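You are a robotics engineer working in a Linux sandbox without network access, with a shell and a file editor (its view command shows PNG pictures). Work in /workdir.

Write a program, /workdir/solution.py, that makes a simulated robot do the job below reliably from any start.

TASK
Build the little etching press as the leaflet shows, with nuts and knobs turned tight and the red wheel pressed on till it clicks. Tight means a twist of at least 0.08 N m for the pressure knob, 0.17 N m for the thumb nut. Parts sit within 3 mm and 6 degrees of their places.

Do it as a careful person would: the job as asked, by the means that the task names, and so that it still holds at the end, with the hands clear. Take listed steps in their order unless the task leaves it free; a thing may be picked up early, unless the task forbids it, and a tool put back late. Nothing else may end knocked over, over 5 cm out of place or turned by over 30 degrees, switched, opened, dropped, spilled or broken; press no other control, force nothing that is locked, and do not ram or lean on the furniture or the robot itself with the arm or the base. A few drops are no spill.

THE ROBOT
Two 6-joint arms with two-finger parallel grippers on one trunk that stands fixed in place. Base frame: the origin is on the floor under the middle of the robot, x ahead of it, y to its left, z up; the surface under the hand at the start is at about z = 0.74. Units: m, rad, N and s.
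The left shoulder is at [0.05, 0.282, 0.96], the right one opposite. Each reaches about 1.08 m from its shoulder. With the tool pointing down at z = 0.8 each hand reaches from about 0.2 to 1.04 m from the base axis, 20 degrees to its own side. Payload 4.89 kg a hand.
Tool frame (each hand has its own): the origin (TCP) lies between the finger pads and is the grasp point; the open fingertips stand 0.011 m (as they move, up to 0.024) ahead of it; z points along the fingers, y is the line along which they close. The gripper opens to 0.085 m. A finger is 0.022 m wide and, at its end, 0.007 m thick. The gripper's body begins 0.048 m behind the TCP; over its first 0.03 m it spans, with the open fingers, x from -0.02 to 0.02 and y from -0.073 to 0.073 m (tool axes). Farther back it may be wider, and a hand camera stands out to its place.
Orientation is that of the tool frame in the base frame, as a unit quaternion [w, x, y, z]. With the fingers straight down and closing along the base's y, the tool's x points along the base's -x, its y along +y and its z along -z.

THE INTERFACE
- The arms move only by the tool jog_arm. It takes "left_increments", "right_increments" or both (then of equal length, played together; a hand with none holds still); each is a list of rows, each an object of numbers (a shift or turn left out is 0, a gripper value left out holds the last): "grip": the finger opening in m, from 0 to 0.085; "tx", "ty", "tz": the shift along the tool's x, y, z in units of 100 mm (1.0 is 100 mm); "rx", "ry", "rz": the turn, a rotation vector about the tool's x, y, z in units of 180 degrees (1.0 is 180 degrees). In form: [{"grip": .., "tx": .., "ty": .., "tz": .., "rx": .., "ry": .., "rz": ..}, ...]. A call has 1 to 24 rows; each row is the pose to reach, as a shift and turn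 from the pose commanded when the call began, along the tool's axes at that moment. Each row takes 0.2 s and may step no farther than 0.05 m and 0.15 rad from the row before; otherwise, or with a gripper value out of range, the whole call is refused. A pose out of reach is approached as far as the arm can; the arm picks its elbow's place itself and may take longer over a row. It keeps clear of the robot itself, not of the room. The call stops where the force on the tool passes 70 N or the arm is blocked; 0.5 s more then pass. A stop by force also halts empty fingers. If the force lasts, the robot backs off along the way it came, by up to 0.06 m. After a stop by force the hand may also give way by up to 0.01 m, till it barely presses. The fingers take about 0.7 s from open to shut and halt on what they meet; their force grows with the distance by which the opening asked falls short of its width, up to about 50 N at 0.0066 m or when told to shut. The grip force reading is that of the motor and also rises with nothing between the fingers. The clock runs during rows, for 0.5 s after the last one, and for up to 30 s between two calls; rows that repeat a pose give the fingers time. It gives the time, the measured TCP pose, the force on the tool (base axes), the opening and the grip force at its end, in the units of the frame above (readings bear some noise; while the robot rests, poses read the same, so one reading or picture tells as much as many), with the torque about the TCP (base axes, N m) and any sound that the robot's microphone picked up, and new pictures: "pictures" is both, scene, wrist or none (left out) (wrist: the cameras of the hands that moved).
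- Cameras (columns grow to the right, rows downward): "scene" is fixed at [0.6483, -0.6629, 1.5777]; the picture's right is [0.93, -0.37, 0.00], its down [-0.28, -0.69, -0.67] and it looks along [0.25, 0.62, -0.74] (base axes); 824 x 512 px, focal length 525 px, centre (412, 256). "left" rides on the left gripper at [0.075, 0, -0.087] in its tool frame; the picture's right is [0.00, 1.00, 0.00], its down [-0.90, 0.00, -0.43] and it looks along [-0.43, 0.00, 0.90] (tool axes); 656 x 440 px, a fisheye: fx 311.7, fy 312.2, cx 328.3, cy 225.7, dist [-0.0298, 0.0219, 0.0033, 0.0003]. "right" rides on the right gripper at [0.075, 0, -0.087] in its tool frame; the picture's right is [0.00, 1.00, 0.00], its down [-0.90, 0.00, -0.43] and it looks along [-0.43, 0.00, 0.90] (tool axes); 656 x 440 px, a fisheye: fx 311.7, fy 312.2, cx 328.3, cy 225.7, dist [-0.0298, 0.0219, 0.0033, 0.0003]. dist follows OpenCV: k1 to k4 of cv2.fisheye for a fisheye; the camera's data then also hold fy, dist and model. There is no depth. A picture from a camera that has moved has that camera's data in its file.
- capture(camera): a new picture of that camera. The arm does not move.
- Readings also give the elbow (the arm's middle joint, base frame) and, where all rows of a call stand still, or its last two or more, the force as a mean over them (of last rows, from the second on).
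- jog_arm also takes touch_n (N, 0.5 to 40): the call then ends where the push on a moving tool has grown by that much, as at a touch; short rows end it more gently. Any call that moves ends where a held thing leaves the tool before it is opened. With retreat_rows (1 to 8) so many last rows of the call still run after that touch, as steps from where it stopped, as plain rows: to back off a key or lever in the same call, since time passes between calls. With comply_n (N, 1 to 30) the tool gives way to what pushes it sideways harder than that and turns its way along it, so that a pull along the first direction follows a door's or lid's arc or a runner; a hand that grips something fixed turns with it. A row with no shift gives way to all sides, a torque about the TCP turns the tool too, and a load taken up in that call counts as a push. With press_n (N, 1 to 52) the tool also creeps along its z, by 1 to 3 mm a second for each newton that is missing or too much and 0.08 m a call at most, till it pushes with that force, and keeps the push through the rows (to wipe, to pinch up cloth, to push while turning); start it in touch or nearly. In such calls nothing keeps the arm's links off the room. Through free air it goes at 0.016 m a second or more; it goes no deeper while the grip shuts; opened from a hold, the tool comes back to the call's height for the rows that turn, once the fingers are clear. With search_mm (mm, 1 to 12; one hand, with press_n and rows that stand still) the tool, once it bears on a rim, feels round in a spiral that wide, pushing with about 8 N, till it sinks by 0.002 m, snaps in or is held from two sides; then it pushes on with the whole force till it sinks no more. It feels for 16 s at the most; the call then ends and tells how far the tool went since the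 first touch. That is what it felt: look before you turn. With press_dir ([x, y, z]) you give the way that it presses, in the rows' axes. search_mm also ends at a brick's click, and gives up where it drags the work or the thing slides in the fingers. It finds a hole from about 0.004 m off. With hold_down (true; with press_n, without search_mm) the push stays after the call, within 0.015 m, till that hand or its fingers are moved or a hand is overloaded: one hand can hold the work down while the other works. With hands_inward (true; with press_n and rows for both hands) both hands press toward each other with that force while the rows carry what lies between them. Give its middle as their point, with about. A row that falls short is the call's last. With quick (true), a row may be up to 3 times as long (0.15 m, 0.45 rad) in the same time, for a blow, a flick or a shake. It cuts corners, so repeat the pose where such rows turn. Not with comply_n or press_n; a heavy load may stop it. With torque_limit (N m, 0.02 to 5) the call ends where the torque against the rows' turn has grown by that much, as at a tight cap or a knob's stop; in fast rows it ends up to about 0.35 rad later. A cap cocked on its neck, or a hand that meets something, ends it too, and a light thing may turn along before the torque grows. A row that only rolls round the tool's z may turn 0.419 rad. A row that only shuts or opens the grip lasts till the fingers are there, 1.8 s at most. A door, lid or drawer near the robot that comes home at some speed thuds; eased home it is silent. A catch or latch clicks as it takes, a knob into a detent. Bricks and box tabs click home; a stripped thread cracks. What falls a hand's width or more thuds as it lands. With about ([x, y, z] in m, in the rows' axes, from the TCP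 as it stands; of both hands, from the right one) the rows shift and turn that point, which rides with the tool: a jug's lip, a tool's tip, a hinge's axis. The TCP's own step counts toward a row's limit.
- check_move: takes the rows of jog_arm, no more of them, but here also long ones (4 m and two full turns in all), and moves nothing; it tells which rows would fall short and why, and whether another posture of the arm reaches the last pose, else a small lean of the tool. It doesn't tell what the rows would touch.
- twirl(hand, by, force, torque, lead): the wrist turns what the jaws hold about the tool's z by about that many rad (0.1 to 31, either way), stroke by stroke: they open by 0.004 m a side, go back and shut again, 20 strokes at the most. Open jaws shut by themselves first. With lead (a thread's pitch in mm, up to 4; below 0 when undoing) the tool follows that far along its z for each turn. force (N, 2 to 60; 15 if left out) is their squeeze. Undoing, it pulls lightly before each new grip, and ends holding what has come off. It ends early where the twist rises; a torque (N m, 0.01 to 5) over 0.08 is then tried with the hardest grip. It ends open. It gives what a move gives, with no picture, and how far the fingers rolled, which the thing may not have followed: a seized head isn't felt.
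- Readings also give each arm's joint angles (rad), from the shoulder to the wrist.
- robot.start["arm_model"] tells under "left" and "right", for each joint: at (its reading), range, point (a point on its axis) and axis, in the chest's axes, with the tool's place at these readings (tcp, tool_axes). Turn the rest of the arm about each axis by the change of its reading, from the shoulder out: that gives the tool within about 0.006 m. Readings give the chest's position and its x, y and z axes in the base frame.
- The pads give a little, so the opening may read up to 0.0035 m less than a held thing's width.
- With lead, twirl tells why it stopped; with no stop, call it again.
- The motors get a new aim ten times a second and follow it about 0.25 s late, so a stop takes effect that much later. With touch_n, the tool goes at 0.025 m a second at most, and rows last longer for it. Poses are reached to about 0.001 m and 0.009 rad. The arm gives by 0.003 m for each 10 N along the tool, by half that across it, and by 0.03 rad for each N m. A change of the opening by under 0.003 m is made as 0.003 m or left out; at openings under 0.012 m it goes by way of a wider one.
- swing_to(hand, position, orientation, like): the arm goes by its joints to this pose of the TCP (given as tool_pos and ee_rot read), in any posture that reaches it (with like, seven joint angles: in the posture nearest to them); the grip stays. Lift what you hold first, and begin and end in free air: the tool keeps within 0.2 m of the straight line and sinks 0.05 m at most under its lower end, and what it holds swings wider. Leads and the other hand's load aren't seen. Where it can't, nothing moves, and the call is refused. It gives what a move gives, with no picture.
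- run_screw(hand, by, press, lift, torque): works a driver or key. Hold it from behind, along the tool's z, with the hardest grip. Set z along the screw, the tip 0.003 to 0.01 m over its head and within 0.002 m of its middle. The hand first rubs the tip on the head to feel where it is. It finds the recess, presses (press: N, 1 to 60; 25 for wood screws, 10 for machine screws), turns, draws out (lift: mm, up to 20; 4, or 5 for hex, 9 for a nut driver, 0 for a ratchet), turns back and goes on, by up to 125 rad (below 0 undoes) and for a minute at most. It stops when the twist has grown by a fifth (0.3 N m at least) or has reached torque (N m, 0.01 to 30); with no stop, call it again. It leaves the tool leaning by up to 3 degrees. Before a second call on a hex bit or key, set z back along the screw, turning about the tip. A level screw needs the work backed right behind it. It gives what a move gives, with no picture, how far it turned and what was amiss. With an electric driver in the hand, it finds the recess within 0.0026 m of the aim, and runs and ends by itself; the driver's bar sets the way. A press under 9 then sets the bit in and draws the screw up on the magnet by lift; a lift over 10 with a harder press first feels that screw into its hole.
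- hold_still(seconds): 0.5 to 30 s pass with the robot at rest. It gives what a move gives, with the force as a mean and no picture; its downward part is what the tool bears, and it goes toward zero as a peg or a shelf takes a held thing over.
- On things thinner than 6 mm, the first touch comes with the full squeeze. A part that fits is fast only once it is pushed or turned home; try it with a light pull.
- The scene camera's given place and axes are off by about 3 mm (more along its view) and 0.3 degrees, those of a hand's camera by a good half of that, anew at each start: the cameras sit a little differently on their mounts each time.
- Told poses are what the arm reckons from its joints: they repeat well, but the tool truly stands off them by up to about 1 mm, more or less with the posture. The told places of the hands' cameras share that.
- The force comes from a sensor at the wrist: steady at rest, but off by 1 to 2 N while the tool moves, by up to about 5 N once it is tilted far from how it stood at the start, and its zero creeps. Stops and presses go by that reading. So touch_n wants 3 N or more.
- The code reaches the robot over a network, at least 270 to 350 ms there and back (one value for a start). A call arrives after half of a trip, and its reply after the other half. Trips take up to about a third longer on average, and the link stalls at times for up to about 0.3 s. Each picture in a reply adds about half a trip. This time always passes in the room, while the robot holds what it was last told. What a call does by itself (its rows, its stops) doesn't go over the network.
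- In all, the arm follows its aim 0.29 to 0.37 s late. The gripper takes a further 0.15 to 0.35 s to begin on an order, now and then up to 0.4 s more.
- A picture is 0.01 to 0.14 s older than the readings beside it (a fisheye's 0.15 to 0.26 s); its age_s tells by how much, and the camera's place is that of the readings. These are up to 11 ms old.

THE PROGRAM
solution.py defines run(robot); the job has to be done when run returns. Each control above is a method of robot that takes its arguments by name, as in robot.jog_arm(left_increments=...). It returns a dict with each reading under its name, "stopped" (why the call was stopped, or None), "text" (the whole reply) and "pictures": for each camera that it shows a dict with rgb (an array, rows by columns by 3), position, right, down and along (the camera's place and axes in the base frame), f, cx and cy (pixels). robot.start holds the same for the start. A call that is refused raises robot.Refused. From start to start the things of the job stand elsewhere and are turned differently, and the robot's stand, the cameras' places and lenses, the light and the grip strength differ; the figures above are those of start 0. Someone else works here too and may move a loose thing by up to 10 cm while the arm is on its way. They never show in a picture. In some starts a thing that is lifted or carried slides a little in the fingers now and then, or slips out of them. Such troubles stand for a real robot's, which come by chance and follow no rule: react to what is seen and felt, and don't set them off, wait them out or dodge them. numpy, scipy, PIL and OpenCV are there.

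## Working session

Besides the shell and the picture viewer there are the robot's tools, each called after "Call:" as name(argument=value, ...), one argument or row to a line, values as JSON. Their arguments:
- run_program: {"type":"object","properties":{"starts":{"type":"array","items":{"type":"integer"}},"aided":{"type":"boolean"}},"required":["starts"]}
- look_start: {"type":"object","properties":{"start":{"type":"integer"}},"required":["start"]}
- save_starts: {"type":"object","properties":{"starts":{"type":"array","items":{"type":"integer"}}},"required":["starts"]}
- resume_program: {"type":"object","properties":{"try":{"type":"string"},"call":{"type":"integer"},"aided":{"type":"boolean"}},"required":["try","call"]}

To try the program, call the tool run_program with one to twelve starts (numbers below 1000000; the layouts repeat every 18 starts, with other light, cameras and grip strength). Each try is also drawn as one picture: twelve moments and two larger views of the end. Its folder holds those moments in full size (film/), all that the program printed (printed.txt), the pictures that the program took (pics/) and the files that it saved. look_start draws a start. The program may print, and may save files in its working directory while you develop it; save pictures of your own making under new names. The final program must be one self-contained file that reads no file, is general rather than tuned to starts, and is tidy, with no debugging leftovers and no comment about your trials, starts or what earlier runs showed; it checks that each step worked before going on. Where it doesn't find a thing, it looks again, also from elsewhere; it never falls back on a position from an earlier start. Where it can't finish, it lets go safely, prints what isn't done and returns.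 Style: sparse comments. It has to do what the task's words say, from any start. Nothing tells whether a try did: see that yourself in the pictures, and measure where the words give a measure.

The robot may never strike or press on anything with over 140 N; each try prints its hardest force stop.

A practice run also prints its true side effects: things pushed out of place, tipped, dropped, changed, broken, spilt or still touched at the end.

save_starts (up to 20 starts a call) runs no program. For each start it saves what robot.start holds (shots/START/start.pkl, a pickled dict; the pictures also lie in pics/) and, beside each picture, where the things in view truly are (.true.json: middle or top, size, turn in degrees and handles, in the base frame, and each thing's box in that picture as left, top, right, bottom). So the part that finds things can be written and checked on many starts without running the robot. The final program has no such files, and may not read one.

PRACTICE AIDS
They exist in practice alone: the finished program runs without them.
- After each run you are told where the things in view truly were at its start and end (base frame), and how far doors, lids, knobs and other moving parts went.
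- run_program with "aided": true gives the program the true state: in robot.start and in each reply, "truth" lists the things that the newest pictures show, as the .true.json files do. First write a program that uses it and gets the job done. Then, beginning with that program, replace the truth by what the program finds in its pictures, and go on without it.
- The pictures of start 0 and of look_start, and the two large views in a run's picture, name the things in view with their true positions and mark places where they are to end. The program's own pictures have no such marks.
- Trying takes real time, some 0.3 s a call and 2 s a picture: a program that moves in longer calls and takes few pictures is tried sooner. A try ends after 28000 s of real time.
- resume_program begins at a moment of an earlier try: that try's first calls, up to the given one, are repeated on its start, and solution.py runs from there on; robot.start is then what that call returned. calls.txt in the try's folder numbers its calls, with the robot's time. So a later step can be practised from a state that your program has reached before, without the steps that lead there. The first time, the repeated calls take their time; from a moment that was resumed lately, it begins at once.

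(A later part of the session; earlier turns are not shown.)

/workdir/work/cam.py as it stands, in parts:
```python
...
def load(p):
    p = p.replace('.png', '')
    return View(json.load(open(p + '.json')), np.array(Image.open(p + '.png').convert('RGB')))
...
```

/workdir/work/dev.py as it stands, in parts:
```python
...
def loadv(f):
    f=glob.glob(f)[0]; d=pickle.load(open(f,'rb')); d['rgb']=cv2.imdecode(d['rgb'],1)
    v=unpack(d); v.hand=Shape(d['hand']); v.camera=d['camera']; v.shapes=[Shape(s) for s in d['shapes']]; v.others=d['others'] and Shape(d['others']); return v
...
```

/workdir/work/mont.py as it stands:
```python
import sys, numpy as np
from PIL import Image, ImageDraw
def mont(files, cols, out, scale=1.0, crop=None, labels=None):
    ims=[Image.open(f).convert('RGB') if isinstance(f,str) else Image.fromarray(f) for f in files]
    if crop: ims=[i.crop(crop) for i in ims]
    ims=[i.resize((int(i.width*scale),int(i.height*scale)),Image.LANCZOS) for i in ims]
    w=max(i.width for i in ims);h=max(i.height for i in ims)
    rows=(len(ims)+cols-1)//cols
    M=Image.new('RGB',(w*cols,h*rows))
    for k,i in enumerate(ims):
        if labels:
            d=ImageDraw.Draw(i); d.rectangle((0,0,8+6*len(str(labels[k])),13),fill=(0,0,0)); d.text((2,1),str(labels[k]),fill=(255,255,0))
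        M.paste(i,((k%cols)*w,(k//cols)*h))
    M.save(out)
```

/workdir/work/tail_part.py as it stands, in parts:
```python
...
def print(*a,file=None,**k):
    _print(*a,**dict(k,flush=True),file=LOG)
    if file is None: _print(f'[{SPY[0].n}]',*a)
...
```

```bash
cd /workdir/work; cat build.py devtools.py tail_full.py tail_part.py ed.py lg.sh mo.py dev.py t_pl.py t_f.py
```

```text
"""python3 build.py [tail.py [state.pkl]] -> solution.py"""
import sys, glob, base64, zlib
src=''.join(open(f).read() for f in sorted(glob.glob('/workdir/src/[a-y]_*.py')))
if len(sys.argv)>1:
    blob=base64.b64encode(zlib.compress(open(sys.argv[2],'rb').read())).decode() if len(sys.argv)>2 else ''
    src+='\n\nSTATE=%r\n'%blob+open('/workdir/work/devtools.py').read()+'\n'+open(sys.argv[1]).read()
compile(src,'solution.py','exec')
open('/workdir/solution.py','w').write(src)
print(len(src.splitlines()),'lines')
import pickle, base64, zlib, time
np.set_printoptions(precision=2,suppress=True,linewidth=170)
class Spy:
    def __init__(s,robot): s.robot=robot; s.start=robot.start; s.Refused=robot.Refused; s.n=0; s.loud=False; s.t=robot.start['time_s']
    def __getattr__(s,name):
        f=getattr(s.robot,name)
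        def call(**kw):
            r=f(**kw); s.n+=1; s.t=r.get('time_s',s.t)
            if s.loud: print('   #',s.n,name,{k:(len(v) if isinstance(v,list) and 'incr' in k else v) for k,v in kw.items()},'\n     ',' | '.join(l for l in r['text'].splitlines() if not l.startswith(('chest','left_joint','right_joint','left_elbow','right_elbow','left joints','right joints','left_ee','right_ee','time_s')) and not l.startswith('left_' if 'right_increments' in kw or kw.get('hand')=='right' else 'right_')))
            return r
        return call
def pack_view(v): return dict(camera=getattr(v,'camera',None),T=v.T,tool=getattr(v,'tool',None),focal=v.focal,centre=v.centre,lens=v.lens,rgb=v.rgb.astype(np.uint8))
def overlay(view, shapes, zoom=3, pad=14, others=None, gamma=0.8, step=1.5e-3, size=(640,480)):
    pts=[view.project(s.outline(view,sum(shapes[:k]+shapes[k+1:],others) if others else (sum((shapes[:k]+shapes[k+1:])[1:],(shapes[:k]+shapes[k+1:])[0]) if len(shapes)>1 else None),step)[0]) for k,s in enumerate(shapes)]
    allp=np.vstack(pts)
    if not len(allp): allp=np.array([[0,0],[655,439.]])
    lo=np.maximum(allp.min(0)-pad,0).astype(int); hi=np.minimum(allp.max(0)+pad,view.rgb.shape[1::-1]).astype(int)
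    zoom=min(size[0]/(hi-lo)[0],size[1]/(hi-lo)[1],6)
    im=(255*(view.rgb[lo[1]:hi[1],lo[0]:hi[0]]/255)**gamma).astype(np.uint8)
    im=cv2.resize(im,None,fx=zoom,fy=zoom,interpolation=cv2.INTER_CUBIC)
    for k,p in enumerate(pts):
        for u in (p-lo+0.5)*zoom-0.5: cv2.circle(im,(int(u[0]*16),int(u[1]*16)),10,[(0,255,0),(255,0,255),(0,255,255),(255,0,0)][k%4],-1,cv2.LINE_AA,4)
    return im
SPY=[None]; COUNT=[0]; LOG=open('log.txt','w')
def note(*words,view=None,shapes=None,others=None,builder=None,survey=None):
    n=SPY[0].n if SPY[0] else 0
    t0=time.process_time()
    print(f'[{n} {SPY[0].t if SPY[0] else 0:.0f}s]',*[f'{w:.2f}' if isinstance(w,(float,np.floating)) else w for w in words],flush=True,file=LOG)
    if view is not None:
        COUNT[0]+=1
        cv2.imwrite(f'o_{n:03d}_{COUNT[0]:03d}_{words[0]}.jpg',overlay(view,shapes,others=others)[...,::-1],[1,92])
        pickle.dump(dict(pack_view(view),rgb=cv2.imencode('.jpg',view.rgb.astype(np.uint8),[1,97])[1],hand=view.hand.solids,shapes=[s.solids for s in shapes],others=others and others.solids),open(f'v_{n:03d}_{COUNT[0]:03d}_{words[0]}.pkl','wb'))
    if builder is not None: dump(builder,'_'.join(map(str,words)))
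    if survey is not None: pickle.dump([dict(pack_view(v),rgb=cv2.imencode('.jpg',v.rgb.astype(np.uint8),[1,97])[1]) for v in survey],open(f'survey_{n:03d}.pkl','wb'))
KINDS={k.name:k for k in (FRAME,DRIVE_ROLLER,TOP_ROLLER,BED,GREY_FELT,CREAM_FELT,BLOCK,BAR,NUT,KNOB,WHEEL)}
def dump(B,name):
    b=B.bench
    d=dict(P=b.P,B=b.B,surveys=b.surveys,todo=len(B.todo),failures=B.failures,in_doubt=B.in_doubt or name=='trouble',
           parts=[(p.kind.name,{k:(tuple(v) if k=='origin' and v else v) for k,v in p.__dict__.items() if k!='kind'}) for p in b.parts],
           arms=[dict(aim=a.aim,mount=a.mount,told_mount=a.told_mount,root=a.root,limits=a.limits,opening=a.opening,heard=a.heard,part=None if a.part is None else b.parts.index(a.part)) for a in b.arms],n=SPY[0].n)
    pickle.dump(d,open(f'st_{SPY[0].n:03d}_{name}.pkl','wb'))
def restore(robot,d=None):
    d=d or pickle.loads(zlib.decompress(base64.b64decode(STATE)))
    spy=SPY[0]=Spy(robot); spy.n=d['n']
    b=object.__new__(Bench); b.P,b.B,b.surveys=d['P'],d['B'],d['surveys']; b.parts=[]; b.arms=[]
    for name,v in d['parts']:
        p=Part(KINDS[name],None); p.__dict__.update(v); b.parts.append(p)
        if p.origin: p.origin=Visit(*p.origin)
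    for name,v in zip(('left','right'),d['arms']):
        a=object.__new__(Arm); a.robot,a.name,a.side=spy,name,1 if name=='right' else -1
        a.__dict__.update(v); a.part=None if v['part'] is None else b.parts[v['part']]; a.read(robot.start); b.arms.append(a)
    B=Builder(b); B.todo=STEPS[len(STEPS)-d['todo']:]; B.failures,B.in_doubt=d['failures'],d['in_doubt']
    return B
_run=run
_print=print
def print(*a,file=None,**k):
    _print(*a,**dict(k,flush=True),file=LOG)
    if file is None: _print(f'[{SPY[0].n}]',*a)
def run(robot):
    import traceback
    SPY[0]=Spy(robot)
    if STATE:
        B=restore(robot); globals()['Builder']=lambda bench: B; globals()['Bench']=lambda robot: None
    try: _run(SPY[0])
    except Exception: print('CRASH',traceback.format_exc()[-900:])
    print('cpu',round(time.process_time()),'time',SPY[0].t)
_run=run
_print=print
def print(*a,file=None,**k):
    _print(*a,**dict(k,flush=True),file=LOG)
    if file is None: _print(f'[{SPY[0].n}]',*a)
def run(robot):
    import traceback
    SPY[0]=Spy(robot)
    if STATE:
        B=restore(robot); globals()['Builder']=lambda bench: B; globals()['Bench']=lambda robot: None
    try: _run(SPY[0])
    except Exception: print('CRASH',traceback.format_exc()[-900:])
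    print('cpu',round(time.process_time()),'time',SPY[0].t)

_install=Builder.install
def install(self,step):
    if step.pitch: self.todo=self.todo[:1]; return
    _install(self,step)
Builder.install=install
def sub(f,a,b,n=1):
    f='/workdir/'+f; s=open(f).read(); assert s.count(a)>=1,(f,a); open(f,'w').write(s.replace(a,b) if n==0 else s.replace(a,b,n))
def cut(f,a,b,new):
    f='/workdir/'+f; s=open(f).read(); i=s.index(a); j=s.index(b,i) if b else len(s); open(f,'w').write(s[:i]+new+s[j:])
#!/bin/bash
# lg.sh run from_step to_step
awk "/\] step $2\$/{p=1} /\] step $3\$/{p=0} p" /workdir/runs/$1/log.txt | grep -v "\] found" | sed 's/ *the force on the tool changed by as mu[a-z]*/ TOUCH/;s/ *the torque grew by the amount asked; th[a-z]*/ TORQUE/;s/stopped in row . ([a-z]* hand): //;s/; the commanded.*//' | cut -c1-130
import sys,cv2,numpy as np
fs=sys.argv[3:]; cols=int(sys.argv[1]); W=int(sys.argv[2]); H=W*3//4; ims=[]
for f in fs:
    im=cv2.imread(f); s=min(W/im.shape[1],H/im.shape[0]); im=cv2.resize(im,None,fx=s,fy=s,interpolation=cv2.INTER_AREA)
    c=np.zeros((H,W,3),np.uint8); c[:im.shape[0],:im.shape[1]]=im[:H,:W]
    cv2.putText(c,'/'.join(f.split('/')[-2:])[-34:],(2,12),0,0.4,(0,0,255),1); ims.append(c)
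while len(ims)%cols: ims.append(np.zeros((H,W,3),np.uint8))
cv2.imwrite('/tmp/m.png',np.vstack([np.hstack(ims[k:k+cols]) for k in range(0,len(ims),cols)]))
import sys, json, glob, os, pickle, time
sys.path.insert(0,'/workdir/work')
from PIL import Image
from mont import mont
def _src(skip=()):
    return ''.join(open(f).read() for f in sorted(glob.glob('/workdir/src/[a-y]_*.py')))
open('/workdir/work/_all.py','w').write(_src())
from _all import *
import _all
np.set_printoptions(precision=2,suppress=True,linewidth=170)
def pic(p):
    p=p.replace('.png','')
    d=json.load(open(p+'.json')); d['rgb']=np.array(Image.open(p+'.png').convert('RGB')); return d
def lv(p): return View(pic(p))
def qpose(p,q): return pose(p,Rotation.from_quat(np.roll(q,-1)).as_matrix())
def overlay(view, shapes, zoom=3, pad=12, others=None, gamma=0.8, step=1.5e-3, size=None, centre=None):
    pts=[view.project(s.outline(view,others,step)[0]) for s in shapes]
    allp=np.vstack(pts)
    if not len(allp): allp=np.array([[0,0],[655,439.]])
    lo=np.maximum(allp.min(0)-pad,0).astype(int); hi=np.minimum(allp.max(0)+pad,view.rgb.shape[1::-1]).astype(int)
    if size: zoom=min(size[0]/(hi-lo)[0],size[1]/(hi-lo)[1])
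    im=(255*(view.rgb[lo[1]:hi[1],lo[0]:hi[0]]/255)**gamma).astype(np.uint8)
    im=cv2.resize(im,None,fx=zoom,fy=zoom,interpolation=cv2.INTER_CUBIC)
    for k,p in enumerate(pts):
        for u in (p-lo+0.5)*zoom-0.5: cv2.circle(im,(int(u[0]*16),int(u[1]*16)),14,[(0,255,0),(255,0,255),(0,255,255),(255,0,0)][k%4],-1,cv2.LINE_AA,4)
    return im

def ray(v,uv):
    uv=np.asarray(uv,float); q=(uv-v.centre)/v.focal
    r=np.linalg.norm(q,axis=-1,keepdims=True)+1e-12; t=r.copy()
    if v.lens is None: t=np.arctan(r)
    else:
        for _ in range(8): t=r/v.bend(t)
    return np.concatenate([q/r*np.sin(t),np.cos(t)],-1)@v.T[:3,:3].T
def on_plane(v,uv,k,val):
    d=ray(v,uv); return v.eye+d*((val-v.eye[k])/d[...,k])[...,None]
_K={}
def cal(run,hand,start):
    key=(run,hand)
    if key not in _K:
        s=pickle.load(open(f'/workdir/shots/{start}/start.pkl','rb'))
        H=qpose(s[hand+'_tool_pos'],s[hand+'_ee_rot'])
        v=View(s['pictures'][hand]).moved(inverse(H))
        C,sup=mount_error([v])
        _K[key]=(v.T,inverse(C)@v.T)
        print('cal',hand,C[:3,3]*1000,sup)
    return _K[key]
def cv(run,n,hand,start=0):
    told,true=cal(run,hand,start)
    v=lv(f'/workdir/runs/{run}/pics/{n:03d}_{hand}')
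    H=v.T@inverse(told); v.T=H@true; v.H=H
    return v
def grid(v,o,ex,ey,x0,x1,y0,y1,res,step=5,gain=1.3):
    o=np.asarray(o,float)*MM
    a,b=np.meshgrid(np.arange(x0,x1,res),np.arange(y1,y0,-res))
    m=v.project(o+(a[...,None]*np.asarray(ex)+b[...,None]*np.asarray(ey))*MM).astype(np.float32)
    im=np.clip(cv2.remap(v.rgb,m[...,0],m[...,1],cv2.INTER_CUBIC),0,255)
    im=(255*(im/255.)**(1/gain)).astype(np.uint8); ov=im.copy()
    for x in np.arange(np.ceil(x0/step)*step,x1,step):
        u=int(round((x-x0)/res)); cv2.line(ov,(u,0),(u,im.shape[0]),(0,255,255),1)
        if round(x/step)%2==0: cv2.putText(im,'%d'%round(x),(u+1,im.shape[0]-3),0,0.35,(255,0,0),1)
    for y in np.arange(np.ceil(y0/step)*step,y1,step):
        u=int(round((y1-y)/res)); cv2.line(ov,(0,u),(im.shape[1],u),(0,255,255),1)
        if round(y/step)%2==0: cv2.putText(im,'%d'%round(y),(1,u-1),0,0.35,(255,0,0),1)
    return cv2.addWeighted(im,0.75,ov,0.25,0)
def unpack(d):
    v=object.__new__(View); v.T,v.tool,v.focal,v.centre,v.lens=d['T'],d['tool'],d['focal'],d['centre'],d['lens']
    v.rgb=d['rgb'].astype(np.float32); v.soft=cv2.GaussianBlur(v.rgb,(0,0),0.7); v.hand=hand_at(d.get('width',0.085))[0].at(v.tool); return v
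def survey(run): return [unpack(d) for d in pickle.load(open(glob.glob(f'/workdir/runs/{run:03d}_*/survey.pkl')[0],'rb'))]
def loadv(f):
    f=glob.glob(f)[0]; d=pickle.load(open(f,'rb')); d['rgb']=cv2.imdecode(d['rgb'],1)
    v=unpack(d); v.hand=Shape(d['hand']); v.camera=d['camera']; v.shapes=[Shape(s) for s in d['shapes']]; v.others=d['others'] and Shape(d['others']); return v
def loadsv(f):
    out=[]
    for d in pickle.load(open(glob.glob(f)[0],'rb')):
        d['rgb']=cv2.imdecode(d['rgb'],1); v=unpack(d); v.camera=d['camera']; out.append(v)
    return out
KN={k.name:k for k in (FRAME,DRIVE_ROLLER,TOP_ROLLER,BED,GREY_FELT,CREAM_FELT,BLOCK,BAR,NUT,KNOB,WHEEL)}
def loadst(f):
    d=pickle.load(open(glob.glob(f)[0],'rb')); b=object.__new__(Bench); b.P,b.B,b.parts=d['P'],d['B'],[]
    for n,v in d['parts']:
        p=Part(KN[n],None); p.__dict__.update(v); b.parts.append(p)
    return b
_all.note=lambda *w,**k: print(*[f'{x:.2f}' if isinstance(x,(float,np.floating)) else x for x in w])
from dev import *
import _all
ALL=[FRAME,DRIVE_ROLLER,TOP_ROLLER,BED,GREY_FELT,CREAM_FELT,BLOCK,BAR,NUT,KNOB,WHEEL]
KN={k.name:k for k in ALL}
class Rb: pass
def setup(i):
    rb=Rb(); rb.start=pickle.load(open(f'/workdir/shots/{i%18}/start.pkl','rb')); b=Bench(rb); b.P=b.B=pickle.load(open(f'/tmp/P{i}.pkl','rb'))
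    b.parts=[Part(KN[n],T) for n,T in pickle.load(open(f'/tmp/F{i}.pkl','rb'))]; return b
LOG=[]
_all.note=lambda *w,**k: LOG.append(w)
def fake_pick(bench,part,plan):
    arm=plan.arm; part.T=plan.visits[0].T
    drive(bench,arm,shifted(part.T@plan.grip,plan.visits[0].way),plan.visits[0].opening)
    arm.part,part.grip,part.width,arm.width=part,plan.grip,plan.width,plan.width
def drive(bench,arm,goal,opening):
    other=bench.arms[bench.arms[0] is arm]; rest=pose((0.42,-0.56*other.side,1.02),DOWN)
    for a,g,o in ((other,rest,other.opening),(arm,goal,opening)):
        if gap(a.aim,g)[0]<0.001: continue
        try: LOG.append(('route',len(route(a,bench.room(a.part),g,o,0.04))))
        except Trouble: LOG.append(('NOROUTE',a.name,a.part and a.part.kind.name))
        a.aim=a.T=g; a.q=a.joints_for(g); a.opening=o
def fake_down(bench,arm,visit):
    part=arm.part
    drive(bench,arm,arm.drawn_in(shifted(visit.T@part.grip,visit.way+unit(visit.way)*0.012)),part.width)
    arm.aim=arm.T=shifted(visit.T@part.grip,visit.way); arm.opening=visit.opening
    part.T=visit.T; arm.part=None
_all.pick=fake_pick; _all.set_down=fake_down
if __name__=='__main__':
  for i in map(int,sys.argv[1:]):
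    b=setup(i); B=Builder(b); line=[]; t0=time.time()
    def flush(t):
        for w in LOG:
            if w[0]=='aside' or w[0]=='NOROUTE' or w[0]=='plan' and (w[2]>9 or time.time()-t>12): line.append(' '.join(f'{x:.1f}' if isinstance(x,float) else str(np.round(x) if isinstance(x,(list,np.ndarray)) else x) for x in w)+f' ({time.time()-t:.0f}s)')
        LOG.clear()
    B.make_room(); flush(t0)
    while B.todo:
        st=B.todo[0]; t=time.time()
        try:
            part,plan=B.choose(st); fake_pick(b,part,plan); fake_down(b,plan.arm,plan.visits[1])
        except Trouble as e:
            part=b.loose(st.kind)[0]; line.append(f'FAIL {st.kind.name} u{angle(part.T[:3,2],Z):.0f} {apply(inverse(b.P),part.middle)*1e3}: {e} ({time.time()-t:.0f}s)')
        part.T=b.P@st.home; part.built=True
        if st.pitch and os.environ.get('STROKE'):
            s=plan_stroke(b.arms,b.room(part),st.kind,part.T)
            line.append(f'stroke {st.home[:2,3]*1e3} '+('NONE' if s is None else f'{s.arm.name} lean {angle(s.grip[:3,2],-Z):.0f} {s.grip[:3,3]*1e3} sweep {s.first-s.last}'))
        flush(t); B.todo=B.todo[1:]
    print(i,b.P[1,3].round(2),f'{time.time()-t0:.0f}s',*['\n    '+l for l in line],flush=True)
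from t_g import *
import _all
LOG=[]
_all.DEBUG.append(0)
_all.note=lambda *w,**k: LOG.append(w)
KINDS=[s.kind for s in _all.STEPS]
for i in map(int,sys.argv[1:]):
    V=sv(i); P=cachedP(i); P0,parts=parts_of(i); t=time.time(); LOG.clear()
    F=find_parts(V,P,KINDS,BASE.at(P))
    out=[]
    for p,w in zip(F,LOG):
        k=p.kind; q=min([q for q in parts if q.kind is k],key=lambda q:np.linalg.norm(apply(p.T,mid(k))-apply(q.T,mid(k))))
        d=(apply(p.T,mid(k))-apply(q.T,mid(k)))*1e3
        tilt=angle(p.T[:3,2],Z); tt=angle(q.T[:3,2],Z)
        if (np.linalg.norm(d)>3 or abs(tilt-tt)>4) and not (k is KNOB and np.linalg.norm(d)>30 and w[3]>.4) or w[3]<0.3 or p.T[:3,0]@q.T[:3,0]<0.99 and k in (WHEEL,DRIVE_ROLLER): out.append(f'{k.name} r{w[2]} e{w[3]:.2f} d{np.round(d,1) if np.linalg.norm(d)<30 else "?"} u{tilt:.0f}/{tt:.0f}')
    print(i,(P[:3,3]-P0[:3,3]-Z*.002)*1e3,len(F),f'{time.time()-t:.0f}s','; '.join(out),flush=True)
    pickle.dump([(p.kind.name,p.T) for p in F],open(f'/tmp/F{i}.pkl','wb'))
    if os.environ.get('RIV'):
      for p in F:
        r=sorted([(round(t[2]),t[3].kind.name[:9],round(angle(t[3].T[:3,2],Z))) for t in _all.DEBUG[0] if np.linalg.norm(t[3].middle-p.middle)<0.015 and (t[3].kind is not p.kind or angle(t[3].T[:3,2],p.T[:3,2])>40 or t[3] is p)],reverse=True)
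        if len(r)>1 and r[1][0]>0.8*r[0][0]: print('     ',r[:3])
```

```bash
cd /workdir/work; for s in 7 9 5; do echo "=== $s"; ./lg.sh 021_start$s 3 7; done | cut -c1-150 | head -150
```

```text
=== 7
[60 186s] step 3
[60 186s] plan press bed 2.97 left [15, 15] [  0.   -68.88  22.49] [72, 63]
[63 206s] hover press bed 0.65 [ 2.93 -1.33  0.  ] 0.09
[66 213s] closed 56.50 56.00 [-0.65  0.4  -0.45] [0.9 0.  0.6]
[68 220s] held 0.71 0.71 [-0.85 -0.05  0.63] [-0.28 -0.34  0.71]
[68 220s] press 0.57 [ 0.8  -0.46 -0.38] [-0.13  0.02  0.01] [0.63 0.   0.  ]
[70 227s] lowered TOUCH [0.58 0.02 4.15] [ 0.6 -0.1  0.8] [ 0.12  0.06 -0.04]
[71 229s] lowered TOUCH [-0.02  0.22  3.95] [ 0.5 -0.2  0.8] [ 0.16  0.06 -0.04]
[72 234s] searched [-1.42 -1.08 -1.15] [ 1.  -0.5  0.6] it sank and bears again, or is held from two sides
[73 235s] lowered None [-1.12 -0.88 -1.15] [-1.7  0.7  6.9] [-0.32  0.01 -0.19]
[76 239s] press 0.53 [ 0.24 -0.34  0.35] [-0.04  0.11  0.15] [ 0.92 -0.31  0.  ]
[76 239s] inspect 0.58 [ 0.18 -2.54  0.  ] 0.21
[80 250s] closed 56.00 56.00 [-0.8   0.39  0.11] [0.5 0.2 0.2]
[83 254s] lowered None [-0.26 -0.05  0.8 ] [-1.2  0.9  9.1] [-0.3   0.18 -0.12]
[86 259s] press 0.50 [ 0.32 -0.05  0.71] [0.01 0.12 0.13] [ 0.98 -0.46  0.  ]
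[86 259s] inspect 0.61 [0.24 0.23 0.  ] 0.40
[86 259s] step 4
[86 259s] plan grey felt 3.31 left [8, 8] [ 0.   72.59 23.42] [68, 59]
[87 264s] hover grey felt 0.48 [ 2.01 -0.3   0.  ] 0.07
[90 270s] closed 52.00 52.00 [-0.31 -0.   -0.1 ] [-0.1  0.7 -0.2]
[93 285s] held 0.63 0.63 [-1.11  0.01 -0.02] [ 0.01  0.24 -0.14]
[93 285s] press 0.45 [-0.13  2.7  -0.21] [-0.07 -0.03  0.09] [ 1.06 -0.47  0.  ]
[95 291s] lowered None [ 0.36 -0.78  0.23] [0.6 0.3 7.8] [-0.17  0.17  0.03]
[98 296s] press 0.43 [-0.25  1.07  0.09] [-0.13  0.11  0.11] [1.04 0.54 0.  ]
[98 296s] inspect 0.60 [ 0.65 -0.54  0.  ] 0.05
[98 296s] step 5
[98 296s] plan cream felt 3.31 left [8, 8] [  0.   -72.59  23.42] [68, 59]
[100 306s] hover cream felt 0.75 [ 1.61 -1.23  0.  ] 0.07
[103 312s] closed 52.00 52.00 [-0.01 -0.19  0.6 ] [1.3 0.2 2.5]
[105 320s] held 0.74 0.74 [-0.84  0.07 -0.1 ] [-0.11 -0.04  0.5 ]
[105 320s] press 0.54 [ 0.74 -1.54  0.8 ] [-0.09 -0.07 -0.07] [0.9  0.92 0.  ]
[107 326s] lowered None [-0.05 -0.14 -0.65] [0.5 0.8 7.4] [-0.34  0.13 -0.01]
[110 331s] press 0.50 [ 0.22 -0.69  0.35] [-0.1   0.03  0.  ] [1.26 0.21 0.  ]
[110 331s] inspect 0.79 [-0.34 -0.87  0.  ] 0.12
[110 331s] step 6
[110 331s] plan top roller 1.17 right [15, 15] [-4.81  0.   17.94] [48, 39]
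[113 346s] hover top roller 0.39 [ 0.94 -0.33  0.  ] 0.60
[116 352s] closed 31.50 32.00 [-0.71 -0.17 -0.82] [ 0.2 -0.1 -0.6]
[118 361s] held 0.49 0.49 [ 0.81 -0.05 -0.93] [ 0.01 -3.7   0.05]
[118 361s] press 0.41 [-0.66 -0.14  1.22] [ 0.04  0.05 -0.1 ] [ 1.33 -0.11  0.  ]
[120 368s] lowered None [0.29 0.19 2.23] [-0.8 -1.3  8.7] [-0.03  0.05 -0.09]
[123 373s] press 0.40 [-0.37  0.04  1.83] [ 0.02 -0.01 -0.05] [ 1.01 -0.13  0.  ]
[123 373s] inspect 0.34 [0.   0.   1.64] 0.00
=== 9
[76 265s] step 3
[76 265s] plan press bed 2.94 left [15, 15] [  0.   -68.88  22.49] [72, 63]
[77 279s] hover press bed 0.71 [1.14 0.48 0.  ] 0.09
[80 286s] closed 55.90 56.00 [-0.57  0.29 -0.42] [ 1.  -1.1 -0.7]
[82 294s] held 0.76 0.76 [-0.48 -0.07  0.59] [-0.01 -0.74 -0.13]
[82 294s] press 0.57 [ 1.41 -0.12  1.1 ] [-0.01 -0.03  0.04] [ 0.6  -0.05  0.  ]
[84 301s] lowered TOUCH [ 0.95 -0.1   2.84] [ 1.  -1.   0.6] [ 0.24  0.03 -0.06]
[87 305s] press 0.55 [0.63 0.36 1.06] [ 0.01 -0.04 -0.04] [ 1.19 -0.1   0.  ]
[87 305s] inspect 0.64 [1.98 0.37 0.  ] 0.49
[90 314s] closed 56.40 56.00 [-0.16 -0.1  -0.24] [ 0.6 -1.4  0.3]
[93 319s] lowered None [ 0.31  0.17 -0.  ] [ 1.3 -1.1  5.4] [ 0.23  0.29 -0.03]
[96 323s] press 0.55 [0.62 0.16 1.08] [ 0.01  0.   -0.01] [1.45 0.04 0.  ]
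[96 323s] inspect 0.61 [ 1.18 -0.23  0.  ] 0.38
[96 323s] step 4
[96 323s] plan grey felt 3.28 left [8, 8] [  0.   -72.59  23.42] [68, 59]
[97 328s] hover grey felt 0.65 [1.36 0.32 0.  ] 0.13
[100 335s] closed 52.00 52.00 [-0.73 -0.34 -0.1 ] [ 0.9 -0.6 -0.2]
[102 343s] held 0.75 0.75 [0.16 0.13 0.83] [-0.12  0.27  0.36]
[102 343s] press 0.60 [ 0.19 -0.09  1.08] [-0.07 -0.02  0.03] [1.7  0.11 0.  ]
[104 349s] lowered TOUCH [-0.01  0.09  2.85] [ 2.  -0.3  0.3] [-0.01  0.19 -0.03]
[107 353s] press 0.50 [0.04 0.01 1.39] [-0.09 -0.07 -0.02] [1.79 0.01 0.  ]
[107 353s] inspect 0.67 [1.88 0.41 0.  ] 0.05
[110 362s] closed 52.00 52.00 [ 0.29 -0.22 -0.04] [ 1.  -0.2 -0.5]
[113 367s] lowered None [-0.17  0.31  1.1 ] [-2.7 -0.2  8.6] [ 0.21 -0.02  0.04]
[116 371s] press 0.51 [-0.09  0.27  1.35] [-0.08 -0.05 -0.03] [ 1.84 -0.03  0.  ]
[116 371s] inspect 0.65 [ 1.39 -0.04  0.  ] 0.39
[116 371s] step 5
[116 371s] plan cream felt 3.27 left [8, 8] [  0.   -72.59  23.42] [68, 59]
[117 377s] hover cream felt 0.74 [ 1.2  -0.33  0.  ] 0.11
[120 384s] closed 52.00 52.00 [ 0.35 -0.04 -0.31] [ 0.6 -0.7  0.3]
[122 392s] held 0.77 0.77 [0.01 0.07 0.35] [-0.11  0.06  0.7 ]
[122 392s] press 0.58 [0.29 0.18 0.97] [-0.09 -0.05  0.05] [1.82 0.04 0.  ]
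[124 400s] lowered None [0.21 0.27 2.66] [-0.9 -0.8 10.8] [ 0.08 -0.1  -0.06]
[127 404s] press 0.48 [0.02 0.03 1.12] [-0.1  -0.05 -0.02] [1.99 0.03 0.  ]
[127 404s] inspect 0.83 [1.8  0.51 0.  ] 0.45
[130 413s] closed 52.00 52.00 [ 0.24 -0.49  0.52] [ 0.7 -0.3 -0.5]
[133 418s] lowered None [ 0.21  0.01 -0.4 ] [ 0.1 -1.2  7. ] [ 0.21  0.37 -0.04]
[136 422s] press 0.52 [ 0.04 -0.07  1.15] [-0.07 -0.05 -0.05] [ 2.02 -0.01  0.  ]
[136 422s] inspect 0.81 [ 0.71 -0.03  0.  ] 0.41
[136 422s] step 6
[136 422s] plan top roller 1.63 right [22, 22] [-0.96  0.   17.22] [48, 39]
[139 438s] hover top roller 0.41 [ 0.24 -0.59  0.  ] 0.37
[142 445s] closed 31.60 32.00 [0.1  0.3  0.75] [ 1.6 -2.8  0.5]
[144 456s] held 0.52 0.52 [ 0.14 -0.08  0.88] [-0.02  0.18 -0.06]
[144 456s] press 0.47 [-2.16  0.38 -0.29] [-0.02 -0.04  0.27] [ 2.06 -0.07  0.  ]
[146 463s] lowered None [-0.38  0.23  2.93] [-2.3 -4.   8.8] [ 0.27 -0.32  0.19]
[149 467s] press 0.47 [-1.33  0.21 -0.21] [-0.02 -0.11  0.14] [1.23 0.07 0.  ]
[149 467s] inspect 0.25 [ 0.    0.   -2.64] 0.00
=== 5
[62 186s] step 3
[62 186s] plan press bed 2.96 left [15, 15] [ 0.   68.88 22.49] [72, 63]
[64 202s] hover press bed 0.66 [-2.11 -0.15  0.  ] 0.01
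[67 209s] closed 56.00 56.00 [0.31 0.43 0.15] [ 0.6 -0.7  0.7]
[69 217s] held 0.56 0.56 [-0.89  0.04  1.67] [-0.11 -0.5  -0.63]
[69 217s] press 0.48 [-2.2  -0.1  -0.36] [-0.11  0.06  0.08] [-0.34  0.64  0.  ]
[71 225s] lowered TOUCH [0.48 0.22 3.56] [0.3 0.8 0.8] [ 0.02  0.1  -0.04]
[72 227s] lowered TOUCH [0.38 0.32 3.56] [ 0.2 -0.3  0.9] [0.15 0.06 0.02]
[73 231s] searched [ 0.78  0.12 -1.64] [ 0.4 -0.2  0.4] it sank and bears again, or is held from two sides
[74 232s] lowered None [ 0.88  0.22 -1.64] [-1.   0.5  4.3] [ 0.1  -0.06 -0.01]
[77 236s] press 0.51 [-1.24 -0.3   0.17] [-0.09  0.08  0.06] [-1.28  0.49  0.  ]
[77 236s] inspect 0.49 [-0.59  1.23  0.  ] 0.42
[80 245s] closed 56.00 56.00 [1.18 0.68 2.4 ] [2.9 3.  5.8]
[83 249s] lowered TOUCH [-0.23 -0.58  5.1 ] [1.2 0.  0.3] [0.14 0.18 0.01]
[84 251s] lowered TOUCH [-0.33 -0.48  5.1 ] [1.  0.2 0.8] [ 0.16  0.17 -0.03]
[85 255s] searched [ 1.07 -2.18 -0.1 ] [0.  0.2 0.8] it sank and bears again, or is held from two sides
[86 256s] lowered None [ 1.47 -2.18 -0.2 ] [ 1.8 -1.1  5.2] [-0.01  0.14  0.06]
[89 260s] press 0.51 [-1.28 -0.06  0.12] [-0.09  0.1   0.15] [-1.8   0.34  0.  ]
[89 260s] inspect 0.48 [-0.52 -2.04  0.  ] 0.28
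[92 269s] closed 56.00 56.00 [1.53 0.37 0.35] [ 4.8 -0.2  0.8]
[95 273s] lowered TOUCH [0.76 0.15 4.6 ] [ 1.6 -1.1 -1. ] [0.18 0.01 0.23]
[96 274s] lowered None [ 0.86 -0.25  0.1 ] [ 1.6 -0.4  6. ] [ 0.21 -0.16  0.18]
[99 278s] press 0.50 [-0.74  0.24  0.01] [-0.08  0.07  0.1 ] [-2.35  0.28  0.  ]
[99 278s] inspect 0.49 [-1.11 -0.46  0.  ] 0.08
[99 278s] step 4
[99 278s] plan grey felt 3.28 left [8, 8] [ 0.   72.59 23.42] [68, 59]
[100 283s] hover grey felt 0.51 [-2.14 -0.06  0.  ] 0.05
[103 289s] closed 52.00 52.00 [0.57 0.01 0.51] [ 0.5 -0.6  0.4]
[105 296s] held 0.62 0.62 [-0.69  0.11  0.4 ] [-0.06  0.26 -0.48]
[105 296s] press 0.46 [-0.2   0.19  0.2 ] [-0.08 -0.05  0.12] [-2.68  0.35  0.  ]
[107 302s] lowered None [-0.16  0.   -1.5 ] [ 0.1 -0.6  5.3] [ 0.16  0.15 -0.02]
[110 306s] press 0.49 [0.01 0.27 0.54] [-0.05  0.06  0.08] [-2.71  0.35  0.  ]
[110 306s] inspect 0.59 [-1.99  1.38  0.  ] 0.12
[113 315s] closed 0.00 52.00 [0.63 0.75 4.02] [2.7 1.5 3.3]
grey felt: the fingers did not take it as they should
[113 315s] trouble
[133 375s] stock 14 14 ['top roller', 'pressure knob']
[133 375s] step 4
[133 375s] plan grey felt 4.44 right [8, 8] [  0.   -75.76  24.6 ] [68, 59]
[134 408s] hover grey felt 0.53 [ 0.72 -0.43  0.  ] 0.09
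[137 416s] closed 0.00 52.00 [-0.21 -0.77  2.75] [-2.7 -2.6  5.8]
grey felt: the fingers did not take it as they should
[137 416s] trouble
[158 478s] stock 14 14 ['top roller']
[158 478s] step 4
[158 478s] plan grey felt 5.51 left [8, 8] [ 0.   78.59 23.42] [68, 59]
[161 521s] hover grey felt 0.61 [-3.11  0.1   0.  ] 0.17
[164 529s] closed 50.80 52.00 [1.04 1.   0.28] [2.4 1.4 1.7]
[166 533s] held 0.61 0.61 [-0.99  0.05  1.07] [-0.14  0.82 -0.46]
[166 533s] press 0.44 [-0.77 -0.21 -0.58] [-0.03  0.05  0.01] [-2.73  0.43  0.  ]
[168 540s] lowered None [ 0.26 -0.47 -0.55] [-0.3  0.7  6.2] [ 0.01  0.14 -0.02]
[171 544s] press 0.52 [ 0.2  -0.06 -0.21] [0.   0.03 0.4 ] [-3.09  0.32  0.  ]
[171 544s] inspect 0.68 [-1.51  0.45  0.  ] 0.18
[174 552s] closed 0.00 52.00 [2.09 1.23 3.03] [4.9 1.5 6.4]
grey felt: the fingers did not take it as they should
[174 552s] trouble
```

```bash
cd /workdir/work; for s in 1 10 11 30 4; do echo "=== $s"; ./lg.sh 021_start$s 3 4; done | cut -c1-150; for s in 0 21; do echo "=== $s"; ./lg.sh 020_start$s 3 4; done; ls ../runs/021_start2 ../runs/021_start7 | head -30; cat ../runs/021_start2/printed.txt
```

```text
=== 1
[62 206s] step 3
[62 206s] plan press bed 2.96 left [15, 15] [ 0.   68.88 22.49] [72, 63]
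[64 223s] hover press bed 0.75 [-1.22 -2.1   0.  ] 0.03
[67 230s] closed 56.00 56.00 [ 0.31 -0.03 -0.07] [0.8 1.4 1. ]
[69 239s] held 0.54 0.54 [ 0.62 -0.04  0.53] [-0.08 -0.54 -0.22]
[69 239s] press 0.48 [-0.48 -1.48 -0.01] [-0.1   0.1   0.09] [ 0.48 -0.41  0.  ]
[71 246s] lowered TOUCH [-0.34 -0.03  4.09] [0.6 0.7 1.5] [-0.06  0.08  0.03]
[72 248s] lowered TOUCH [-0.34 -0.03  3.79] [0.7 0.7 0.7] [-0.08  0.05  0.03]
[73 253s] searched [ 1.36  2.27 -1.21] [0.4 1.1 1.4] it sank and bears again, or is held from two sides
[74 255s] lowered None [ 1.56  2.27 -1.21] [0.5 1.1 4.8] [0.   0.25 0.01]
[77 260s] press 0.52 [-0.35 -0.76  0.45] [-0.07  0.14 -0.13] [ 0.19 -1.1   0.  ]
[77 260s] inspect 0.52 [-0.01  1.57  0.  ] 0.07
[80 269s] closed 56.00 56.00 [-0.14 -0.06 -0.11] [-0.3  1.8  0.5]
[83 274s] lowered None [0.33 0.17 0.  ] [0.5 0.7 6. ] [-0.38  0.01 -0.05]
[86 279s] press 0.53 [-0.28 -0.49  0.13] [-0.09  0.15 -0.13] [-0.   -1.43  0.  ]
[86 279s] inspect 0.52 [-0.68  0.13  0.  ] 0.30
=== 10
[60 189s] step 3
[60 189s] plan press bed 2.99 left [15, 15] [ 0.   68.88 22.49] [72, 63]
[63 207s] hover press bed 0.72 [-0.01 -2.2   0.  ] 0.00
[66 214s] closed 55.90 56.00 [-0.25  0.04 -0.22] [-0.1  0.  -0.3]
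[68 224s] held 0.53 0.53 [ 1.03 -0.01  0.39] [0.06 0.02 0.18]
[68 224s] press 0.48 [ 0.3  -1.67 -0.37] [-0.06 -0.04 -0.09] [ 0.33 -0.4   0.  ]
[70 233s] lowered None [-0.3   0.37 -0.87] [-1.4  1.1  5.2] [0.25 0.13 0.07]
[73 238s] press 0.46 [ 0.23 -0.61  0.06] [-0.04  0.06 -0.  ] [ 0.48 -1.13  0.  ]
[73 238s] inspect 0.48 [-0.52 -0.59  0.  ] 0.10
=== 11
[90 312s] step 3
[90 312s] plan press bed 2.96 left [15, 15] [ 0.   68.88 22.49] [72, 63]
[92 328s] hover press bed 0.73 [-0.81  1.17  0.  ] 0.05
[95 335s] closed 56.10 56.00 [ 0.35  0.08 -0.29] [-0.9 -0.1  0.1]
[97 343s] held 0.54 0.54 [-1.79 -0.02  0.33] [0.05 0.15 0.29]
[97 343s] press 0.50 [-0.24  1.66 -0.36] [ 0.04 -0.02 -0.05] [ 1.43 -0.57  0.  ]
[99 350s] lowered TOUCH [ 0.8  -0.1   4.33] [-0.4 -0.5  1.4] [ 0.19 -0.06 -0.04]
[100 352s] lowered TOUCH [ 0.8  -0.2   4.13] [-0.5 -0.4  1.2] [ 0.09 -0.12 -0.04]
[101 357s] searched [-0.6  -1.5  -0.97] [0.3 0.  0.7] it sank and bears again, or is held from two sides
[102 358s] lowered None [-0.3  -1.4  -0.97] [-0.6 -1.   5.5] [ 0.24 -0.05 -0.02]
[105 363s] press 0.53 [-0.13  1.25 -0.46] [ 0.01  0.03 -0.08] [1.36 0.14 0.  ]
[105 363s] inspect 0.48 [0.09 0.69 0.  ] 0.08
=== 30
[61 191s] step 3
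[61 191s] plan press bed 2.96 left [15, 15] [ 0.   68.88 22.49] [72, 63]
[63 207s] hover press bed 0.76 [ 1.88 -0.89  0.  ] 0.08
[66 214s] closed 55.90 56.00 [ 0.09  0.69 -0.76] [0.1 0.3 0. ]
[68 224s] held 0.53 0.53 [-0.55 -0.06  0.45] [ 0.15 -0.11  0.49]
[68 224s] press 0.54 [ 1.44 -0.9  -0.91] [-0.03 -0.01  0.12] [0.88 0.1  0.  ]
[70 231s] lowered TOUCH [0.84 0.19 4.71] [-0.1  0.6  1. ] [ 0.08 -0.07  0.02]
[71 233s] lowered TOUCH [0.64 0.29 4.71] [0.1 0.3 1. ] [ 0.11 -0.06  0.  ]
[72 242s] searched [-2.66  0.19 -0.09] [ 1.3  0.  -1.2] it sank and bears again, or is held from two sides
[73 244s] lowered None [-2.46  0.19 -0.19] [-0.1  1.3  5.1] [-0.17  0.21 -0.05]
[76 248s] press 0.56 [ 0.8  -1.01 -0.95] [0.04 0.08 0.06] [ 1.47 -0.29  0.  ]
[76 248s] inspect 0.61 [-1.17  1.02  0.  ] 0.02
[79 257s] closed 55.90 56.00 [-1.   -0.04 -0.03] [0.1 0.  0.2]
[82 262s] lowered TOUCH [0.56 0.41 5.2 ] [-0.2  0.4  1. ] [ 0.11 -0.06  0.03]
[83 263s] lowered TOUCH [0.56 0.21 5.2 ] [-0.6 -0.3  1.4] [ 0.12 -0.14  0.01]
[84 268s] searched [-2.34 -0.59 -0.3 ] [0.  0.4 0.2] it sank and bears again, or is held from two sides
[85 270s] lowered None [-1.84 -0.49 -0.3 ] [-1.5 -0.4  7. ] [ 0.18 -0.16  0.02]
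[88 275s] press 0.57 [ 0.51 -0.32 -0.78] [0.06 0.1  0.1 ] [ 1.76 -0.68  0.  ]
[88 275s] inspect 0.56 [-0.03 -0.7   0.  ] 0.14
=== 4
[63 200s] step 3
[63 200s] plan press bed 2.97 left [15, 15] [  0.   -68.88  22.49] [72, 63]
[66 224s] hover press bed 0.66 [-1.88 -0.55  0.  ] 0.07
[69 231s] closed 56.40 56.00 [0.05 0.39 0.37] [ 0.4  0.4 -0.3]
[71 239s] held 0.75 0.75 [-0.53 -0.08  0.91] [ 0.18 -0.34 -0.84]
[71 239s] press 0.60 [-2.56 -0.1  -1.48] [ 0.03  0.05 -0.09] [0.36 0.25 0.  ]
[73 246s] lowered TOUCH [-0.24  0.67  4.92] [ 0.7 -0.2  0.2] [ 0.11  0.13 -0.01]
[74 247s] lowered TOUCH [-0.14  0.77  4.92] [0.7 0.1 0.8] [ 0.11  0.11 -0.02]
[75 258s] searched [ 3.86 -1.63  0.02] [-0.6  0.1  0.3] it sank and bears again, or is held from two sides
[76 260s] lowered None [ 3.86 -1.73 -0.18] [ 0.6 -1.2  4.7] [0.14 0.19 0.01]
[79 264s] press 0.55 [-1.35  0.42 -1.15] [ 0.07  0.11 -0.11] [-0.72  0.24  0.  ]
[79 264s] inspect 0.64 [ 0.9 -2.4  0. ] 0.04
[82 274s] closed 56.00 56.00 [ 0.5  -0.28 -0.17] [3.5 0.9 1. ]
[85 279s] lowered TOUCH [-0.25 -0.11  5.1 ] [ 0.5  0.1 -0.2] [0.04 0.12 0.01]
[86 280s] lowered TOUCH [-0.15 -0.01  5.1 ] [0.5 0.2 0.3] [ 0.03  0.1  -0.02]
[87 287s] searched [ 3.05  0.99 -0.1 ] [0.5 0.5 0. ] it sank and bears again, or is held from two sides
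[88 288s] lowered None [ 3.35  0.89 -0.1 ] [-0.6  0.2  6.4] [0.16 0.24 0.02]
[91 292s] press 0.55 [-0.58  0.29 -0.87] [ 0.1   0.14 -0.04] [-1.3   0.43  0.  ]
[91 292s] inspect 0.59 [-0.02  0.48  0.  ] 0.64
=== 0
[60 213s] step 3
[60 213s] plan press bed 2.97 left [15, 15] [  0.   -68.88  22.49] [72, 63]
[63 232s] hover press bed 0.69 [0.95 0.93 0.  ] 0.11
[66 238s] closed 56.40 56.00 [-0.03  0.21  0.12] [ 0.1 -0.5  0.8]
[68 246s] held 0.76 0.76 [ 1.17 -0.07  0.75] [-0.18 -0.3   0.44]
[68 246s] press 0.61 [0.24 1.35 1.  ] [-0.02  0.07 -0.02]
[70 252s] lowered None [ 0.07 -0.59 -2.03] [ 0.4 -2.8  3.6] [ 0.11 -0.04 -0.06]
[73 257s] press 0.54 [0.07 1.55 0.77] [ 0.01  0.06 -0.04]
[73 257s] inspect 0.59 [ 0.24 -0.77  0.  ] 0.15
=== 21
[77 282s] step 3
[77 282s] plan press bed 2.94 left [15, 15] [  0.   -68.88  22.49] [72, 63]
[78 291s] hover press bed 0.69 [0.52 0.39 0.  ] 0.14
[81 298s] closed 55.90 56.00 [-0.24 -0.51 -1.23] [-0.6 -0.3  0.4]
[83 305s] held 0.73 0.73 [ 0.63 -0.03  0.68] [-0.12 -0.56  0.12]
[83 305s] press 0.60 [ 0.62  0.45 -1.08] [-0.03 -0.02 -0.01]
[85 312s] lowered TOUCH [0.6  0.05 0.06] [-1.1 -0.4  0.1] [ 0.14 -0.14  0.03]
[88 315s] press 0.56 [ 0.8   0.68 -1.16] [-0.07 -0.03 -0.02]
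[88 315s] inspect 0.65 [0.86 0.42 0.  ] 0.18
../runs/021_start2:
calls.txt
film
film.png
log.txt
pics
printed.txt
solution.py

../runs/021_start7:
calls.txt
film
film.png
log.txt
o_022_001_hover.jpg
o_027_002_held.jpg
o_032_003_inspect.jpg
o_033_004_hover.jpg
o_039_005_held.jpg
o_047_006_inspect.jpg
o_050_007_hover.jpg
o_055_008_held.jpg
o_060_009_inspect.jpg
o_063_010_hover.jpg
o_068_011_held.jpg
o_076_012_inspect.jpg
o_086_013_inspect.jpg
o_087_014_hover.jpg
o_093_015_held.jpg
o_098_016_inspect.jpg
```

```bash
cd /workdir/work; export OMP_NUM_THREADS=1 OPENBLAS_NUM_THREADS=1; ls ../shots; ls ../shots/4 ../shots/4/pics; python3 -c "
import json
d=json.load(open('/workdir/shots/4/pics/000_scene.true.json'))
print(d if not isinstance(d,(list,dict)) else (d[:3] if isinstance(d,list) else list(d.items())[:3]))
" | cut -c1-1500; ls ../runs/021_start4/ | grep -E "^(v_|st_)" | tr '\n' ' '; ls ../runs/021_start4/pics | head
```

```text
0
1
10
11
12
13
14
15
16
17
2
3
4
5
6
7
8
9
../shots/4:
pics
start.pkl

../shots/4/pics:
000_left.json
000_left.png
000_left.true.json
000_right.json
000_right.png
000_right.true.json
000_scene.json
000_scene.png
000_scene.true.json
[('time_s', 0.0), ('things', [{'name': 'drive roller', 'centre': [0.906, -0.111, 0.765], 'size': [0.032, 0.032, 0.126], 'yaw': -90.0, 'tilt': 90, 'foot_top_z': [0.748, 0.782], 'box': [466, 282, 522, 317]}, {'name': 'top roller', 'centre': [0.915, -0.181, 0.765], 'size': [0.032, 0.032, 0.108], 'yaw': -90.0, 'tilt': 90, 'foot_top_z': [0.748, 0.782], 'box': [498, 304, 548, 338]}, {'name': 'press bed', 'centre': [0.867, 0.33, 0.761], 'size': [0.21, 0.056, 0.008], 'yaw': -90.0, 'tilt': 0, 'foot_top_z': [0.757, 0.765], 'box': [313, 161, 386, 220]}, {'name': 'grey press felt', 'centre': [0.778, 0.33, 0.759], 'size': [0.16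, 0.052, 0.005], 'yaw': -90.0, 'tilt': 0, 'foot_top_z': [0.757, 0.762], 'box': [284, 181, 343, 230]}, {'name': 'cream press felt', 'centre': [0.693, 0.33, 0.759], 'size': [0.16, 0.052, 0.005], 'yaw': -90.0, 'tilt': 0, 'foot_top_z': [0.757, 0.762], 'box': [249, 195, 307, 246]}, {'name': 'side frame', 'centre': [0.95, 0.395, 0.809], 'size': [0.104, 0.014, 0.119], 'yaw': -90.0, 'tilt': 0, 'foot_top_z': [0.749, 0.868], 'box': [347, 111, 379, 179]}, {'name': 'bearing block', 'centre': [0.689, 0.218, 0.76], 'size': [0.026, 0.021, 0.022], 'yaw': -8.0, 'tilt': 0, 'foot_top_z': [0.749, 0.771], 'box': [293, 241, 310, 257]}, {'name': 'bridge bar', 'centre': [0.695, -0.026, 0.755], 'size': [0.104, 0.018, 0.012], 'yaw': 132.0, 'tilt': 0, 'foot_top_z': [0.749, 0.761], 'box': [342, 315, 401, 336]}, {'name': 'side frame', 'centre': [0.95, 0.26, 0.809], 'size': [0.104, 0.014, 0.119]
st_020_step_0.pkl st_035_step_1.pkl st_050_step_2.pkl st_063_step_3.pkl st_091_step_4.pkl st_103_step_5.pkl st_133_step_6.pkl st_146_step_7.pkl st_159_step_8.pkl st_166_trouble.pkl st_186_step_8.pkl st_203_step_9.pkl st_217_step_10.pkl st_230_step_11.pkl v_022_001_hover.pkl v_027_002_held.pkl v_035_003_inspect.pkl v_036_004_hover.pkl v_042_005_held.pkl v_050_006_inspect.pkl v_053_007_hover.pkl v_058_008_held.pkl v_063_009_inspect.pkl v_066_010_hover.pkl v_071_011_held.pkl v_079_012_inspect.pkl v_091_013_inspect.pkl v_092_014_hover.pkl v_098_015_held.pkl v_103_016_inspect.pkl v_105_017_hover.pkl v_110_018_held.pkl v_115_019_inspect.pkl v_124_020_inspect.pkl v_133_021_inspect.pkl v_136_022_hover.pkl v_141_023_held.pkl v_146_024_inspect.pkl v_149_025_hover.pkl v_154_026_held.pkl v_159_027_inspect.pkl v_162_028_hover.pkl v_189_029_hover.pkl v_195_030_held.pkl v_203_031_inspect.pkl v_204_032_hover.pkl v_209_033_held.pkl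 v_217_034_inspect.pkl v_219_035_hover.pkl v_225_036_held.pkl v_230_037_inspect.pkl 000_left.json
000_left.png
000_right.json
000_right.png
000_scene.json
000_scene.png
002_left.json
002_left.png
003_left.json
003_left.png
```

```bash
cd /workdir/work; export OMP_NUM_THREADS=1 OPENBLAS_NUM_THREADS=1; python3 -c "
import json
for s in (4,7):
  d=json.load(open(f'/workdir/shots/{s}/pics/000_scene.true.json'))
  print([ (t['name'],t['centre']) for t in d['things']][-8:], list(d.keys()))
  print({k:v for k,v in d.items() if k!='things'})
"; cat > t_s.py <<'E'
from dev import *
ims=[]
for run,n in (('021_start4','071'),('021_start4','079'),('021_start7','068'),('021_start7','086')):
    v=loadv(f'../runs/{run}/v_{n}_*.pkl')
    im=(255*(v.rgb/255)**0.8).astype(np.uint8)
    ims.append(im)
cv2.imwrite('/tmp/m.png',np.vstack([np.hstack(ims[:2]),np.hstack(ims[2:])])[...,::-1])
E
python3 t_s.py
```

```text
[('side frame', [0.95, 0.26, 0.809]), ('bearing block', [0.656, -0.21, 0.76]), ('bridge bar', [0.765, -0.294, 0.755]), ('thumb nut', [0.714, -0.105, 0.755]), ('thumb nut', [0.834, -0.167, 0.755]), ('thumb nut', [0.709, -0.196, 0.755]), ('thumb nut', [0.65, -0.31, 0.755]), ('pressure knob', [0.629, -0.113, 0.755])] ['time_s', 'things']
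{'time_s': 0.0}
[('side frame', [0.95, 0.26, 0.809]), ('bearing block', [0.743, -0.268, 0.76]), ('bridge bar', [0.837, -0.281, 0.755]), ('thumb nut', [0.648, -0.001, 0.755]), ('thumb nut', [0.723, -0.013, 0.755]), ('thumb nut', [0.631, -0.185, 0.748]), ('thumb nut', [0.627, -0.101, 0.752]), ('pressure knob', [0.768, -0.174, 0.759])] ['time_s', 'things']
{'time_s': 0.0}
```

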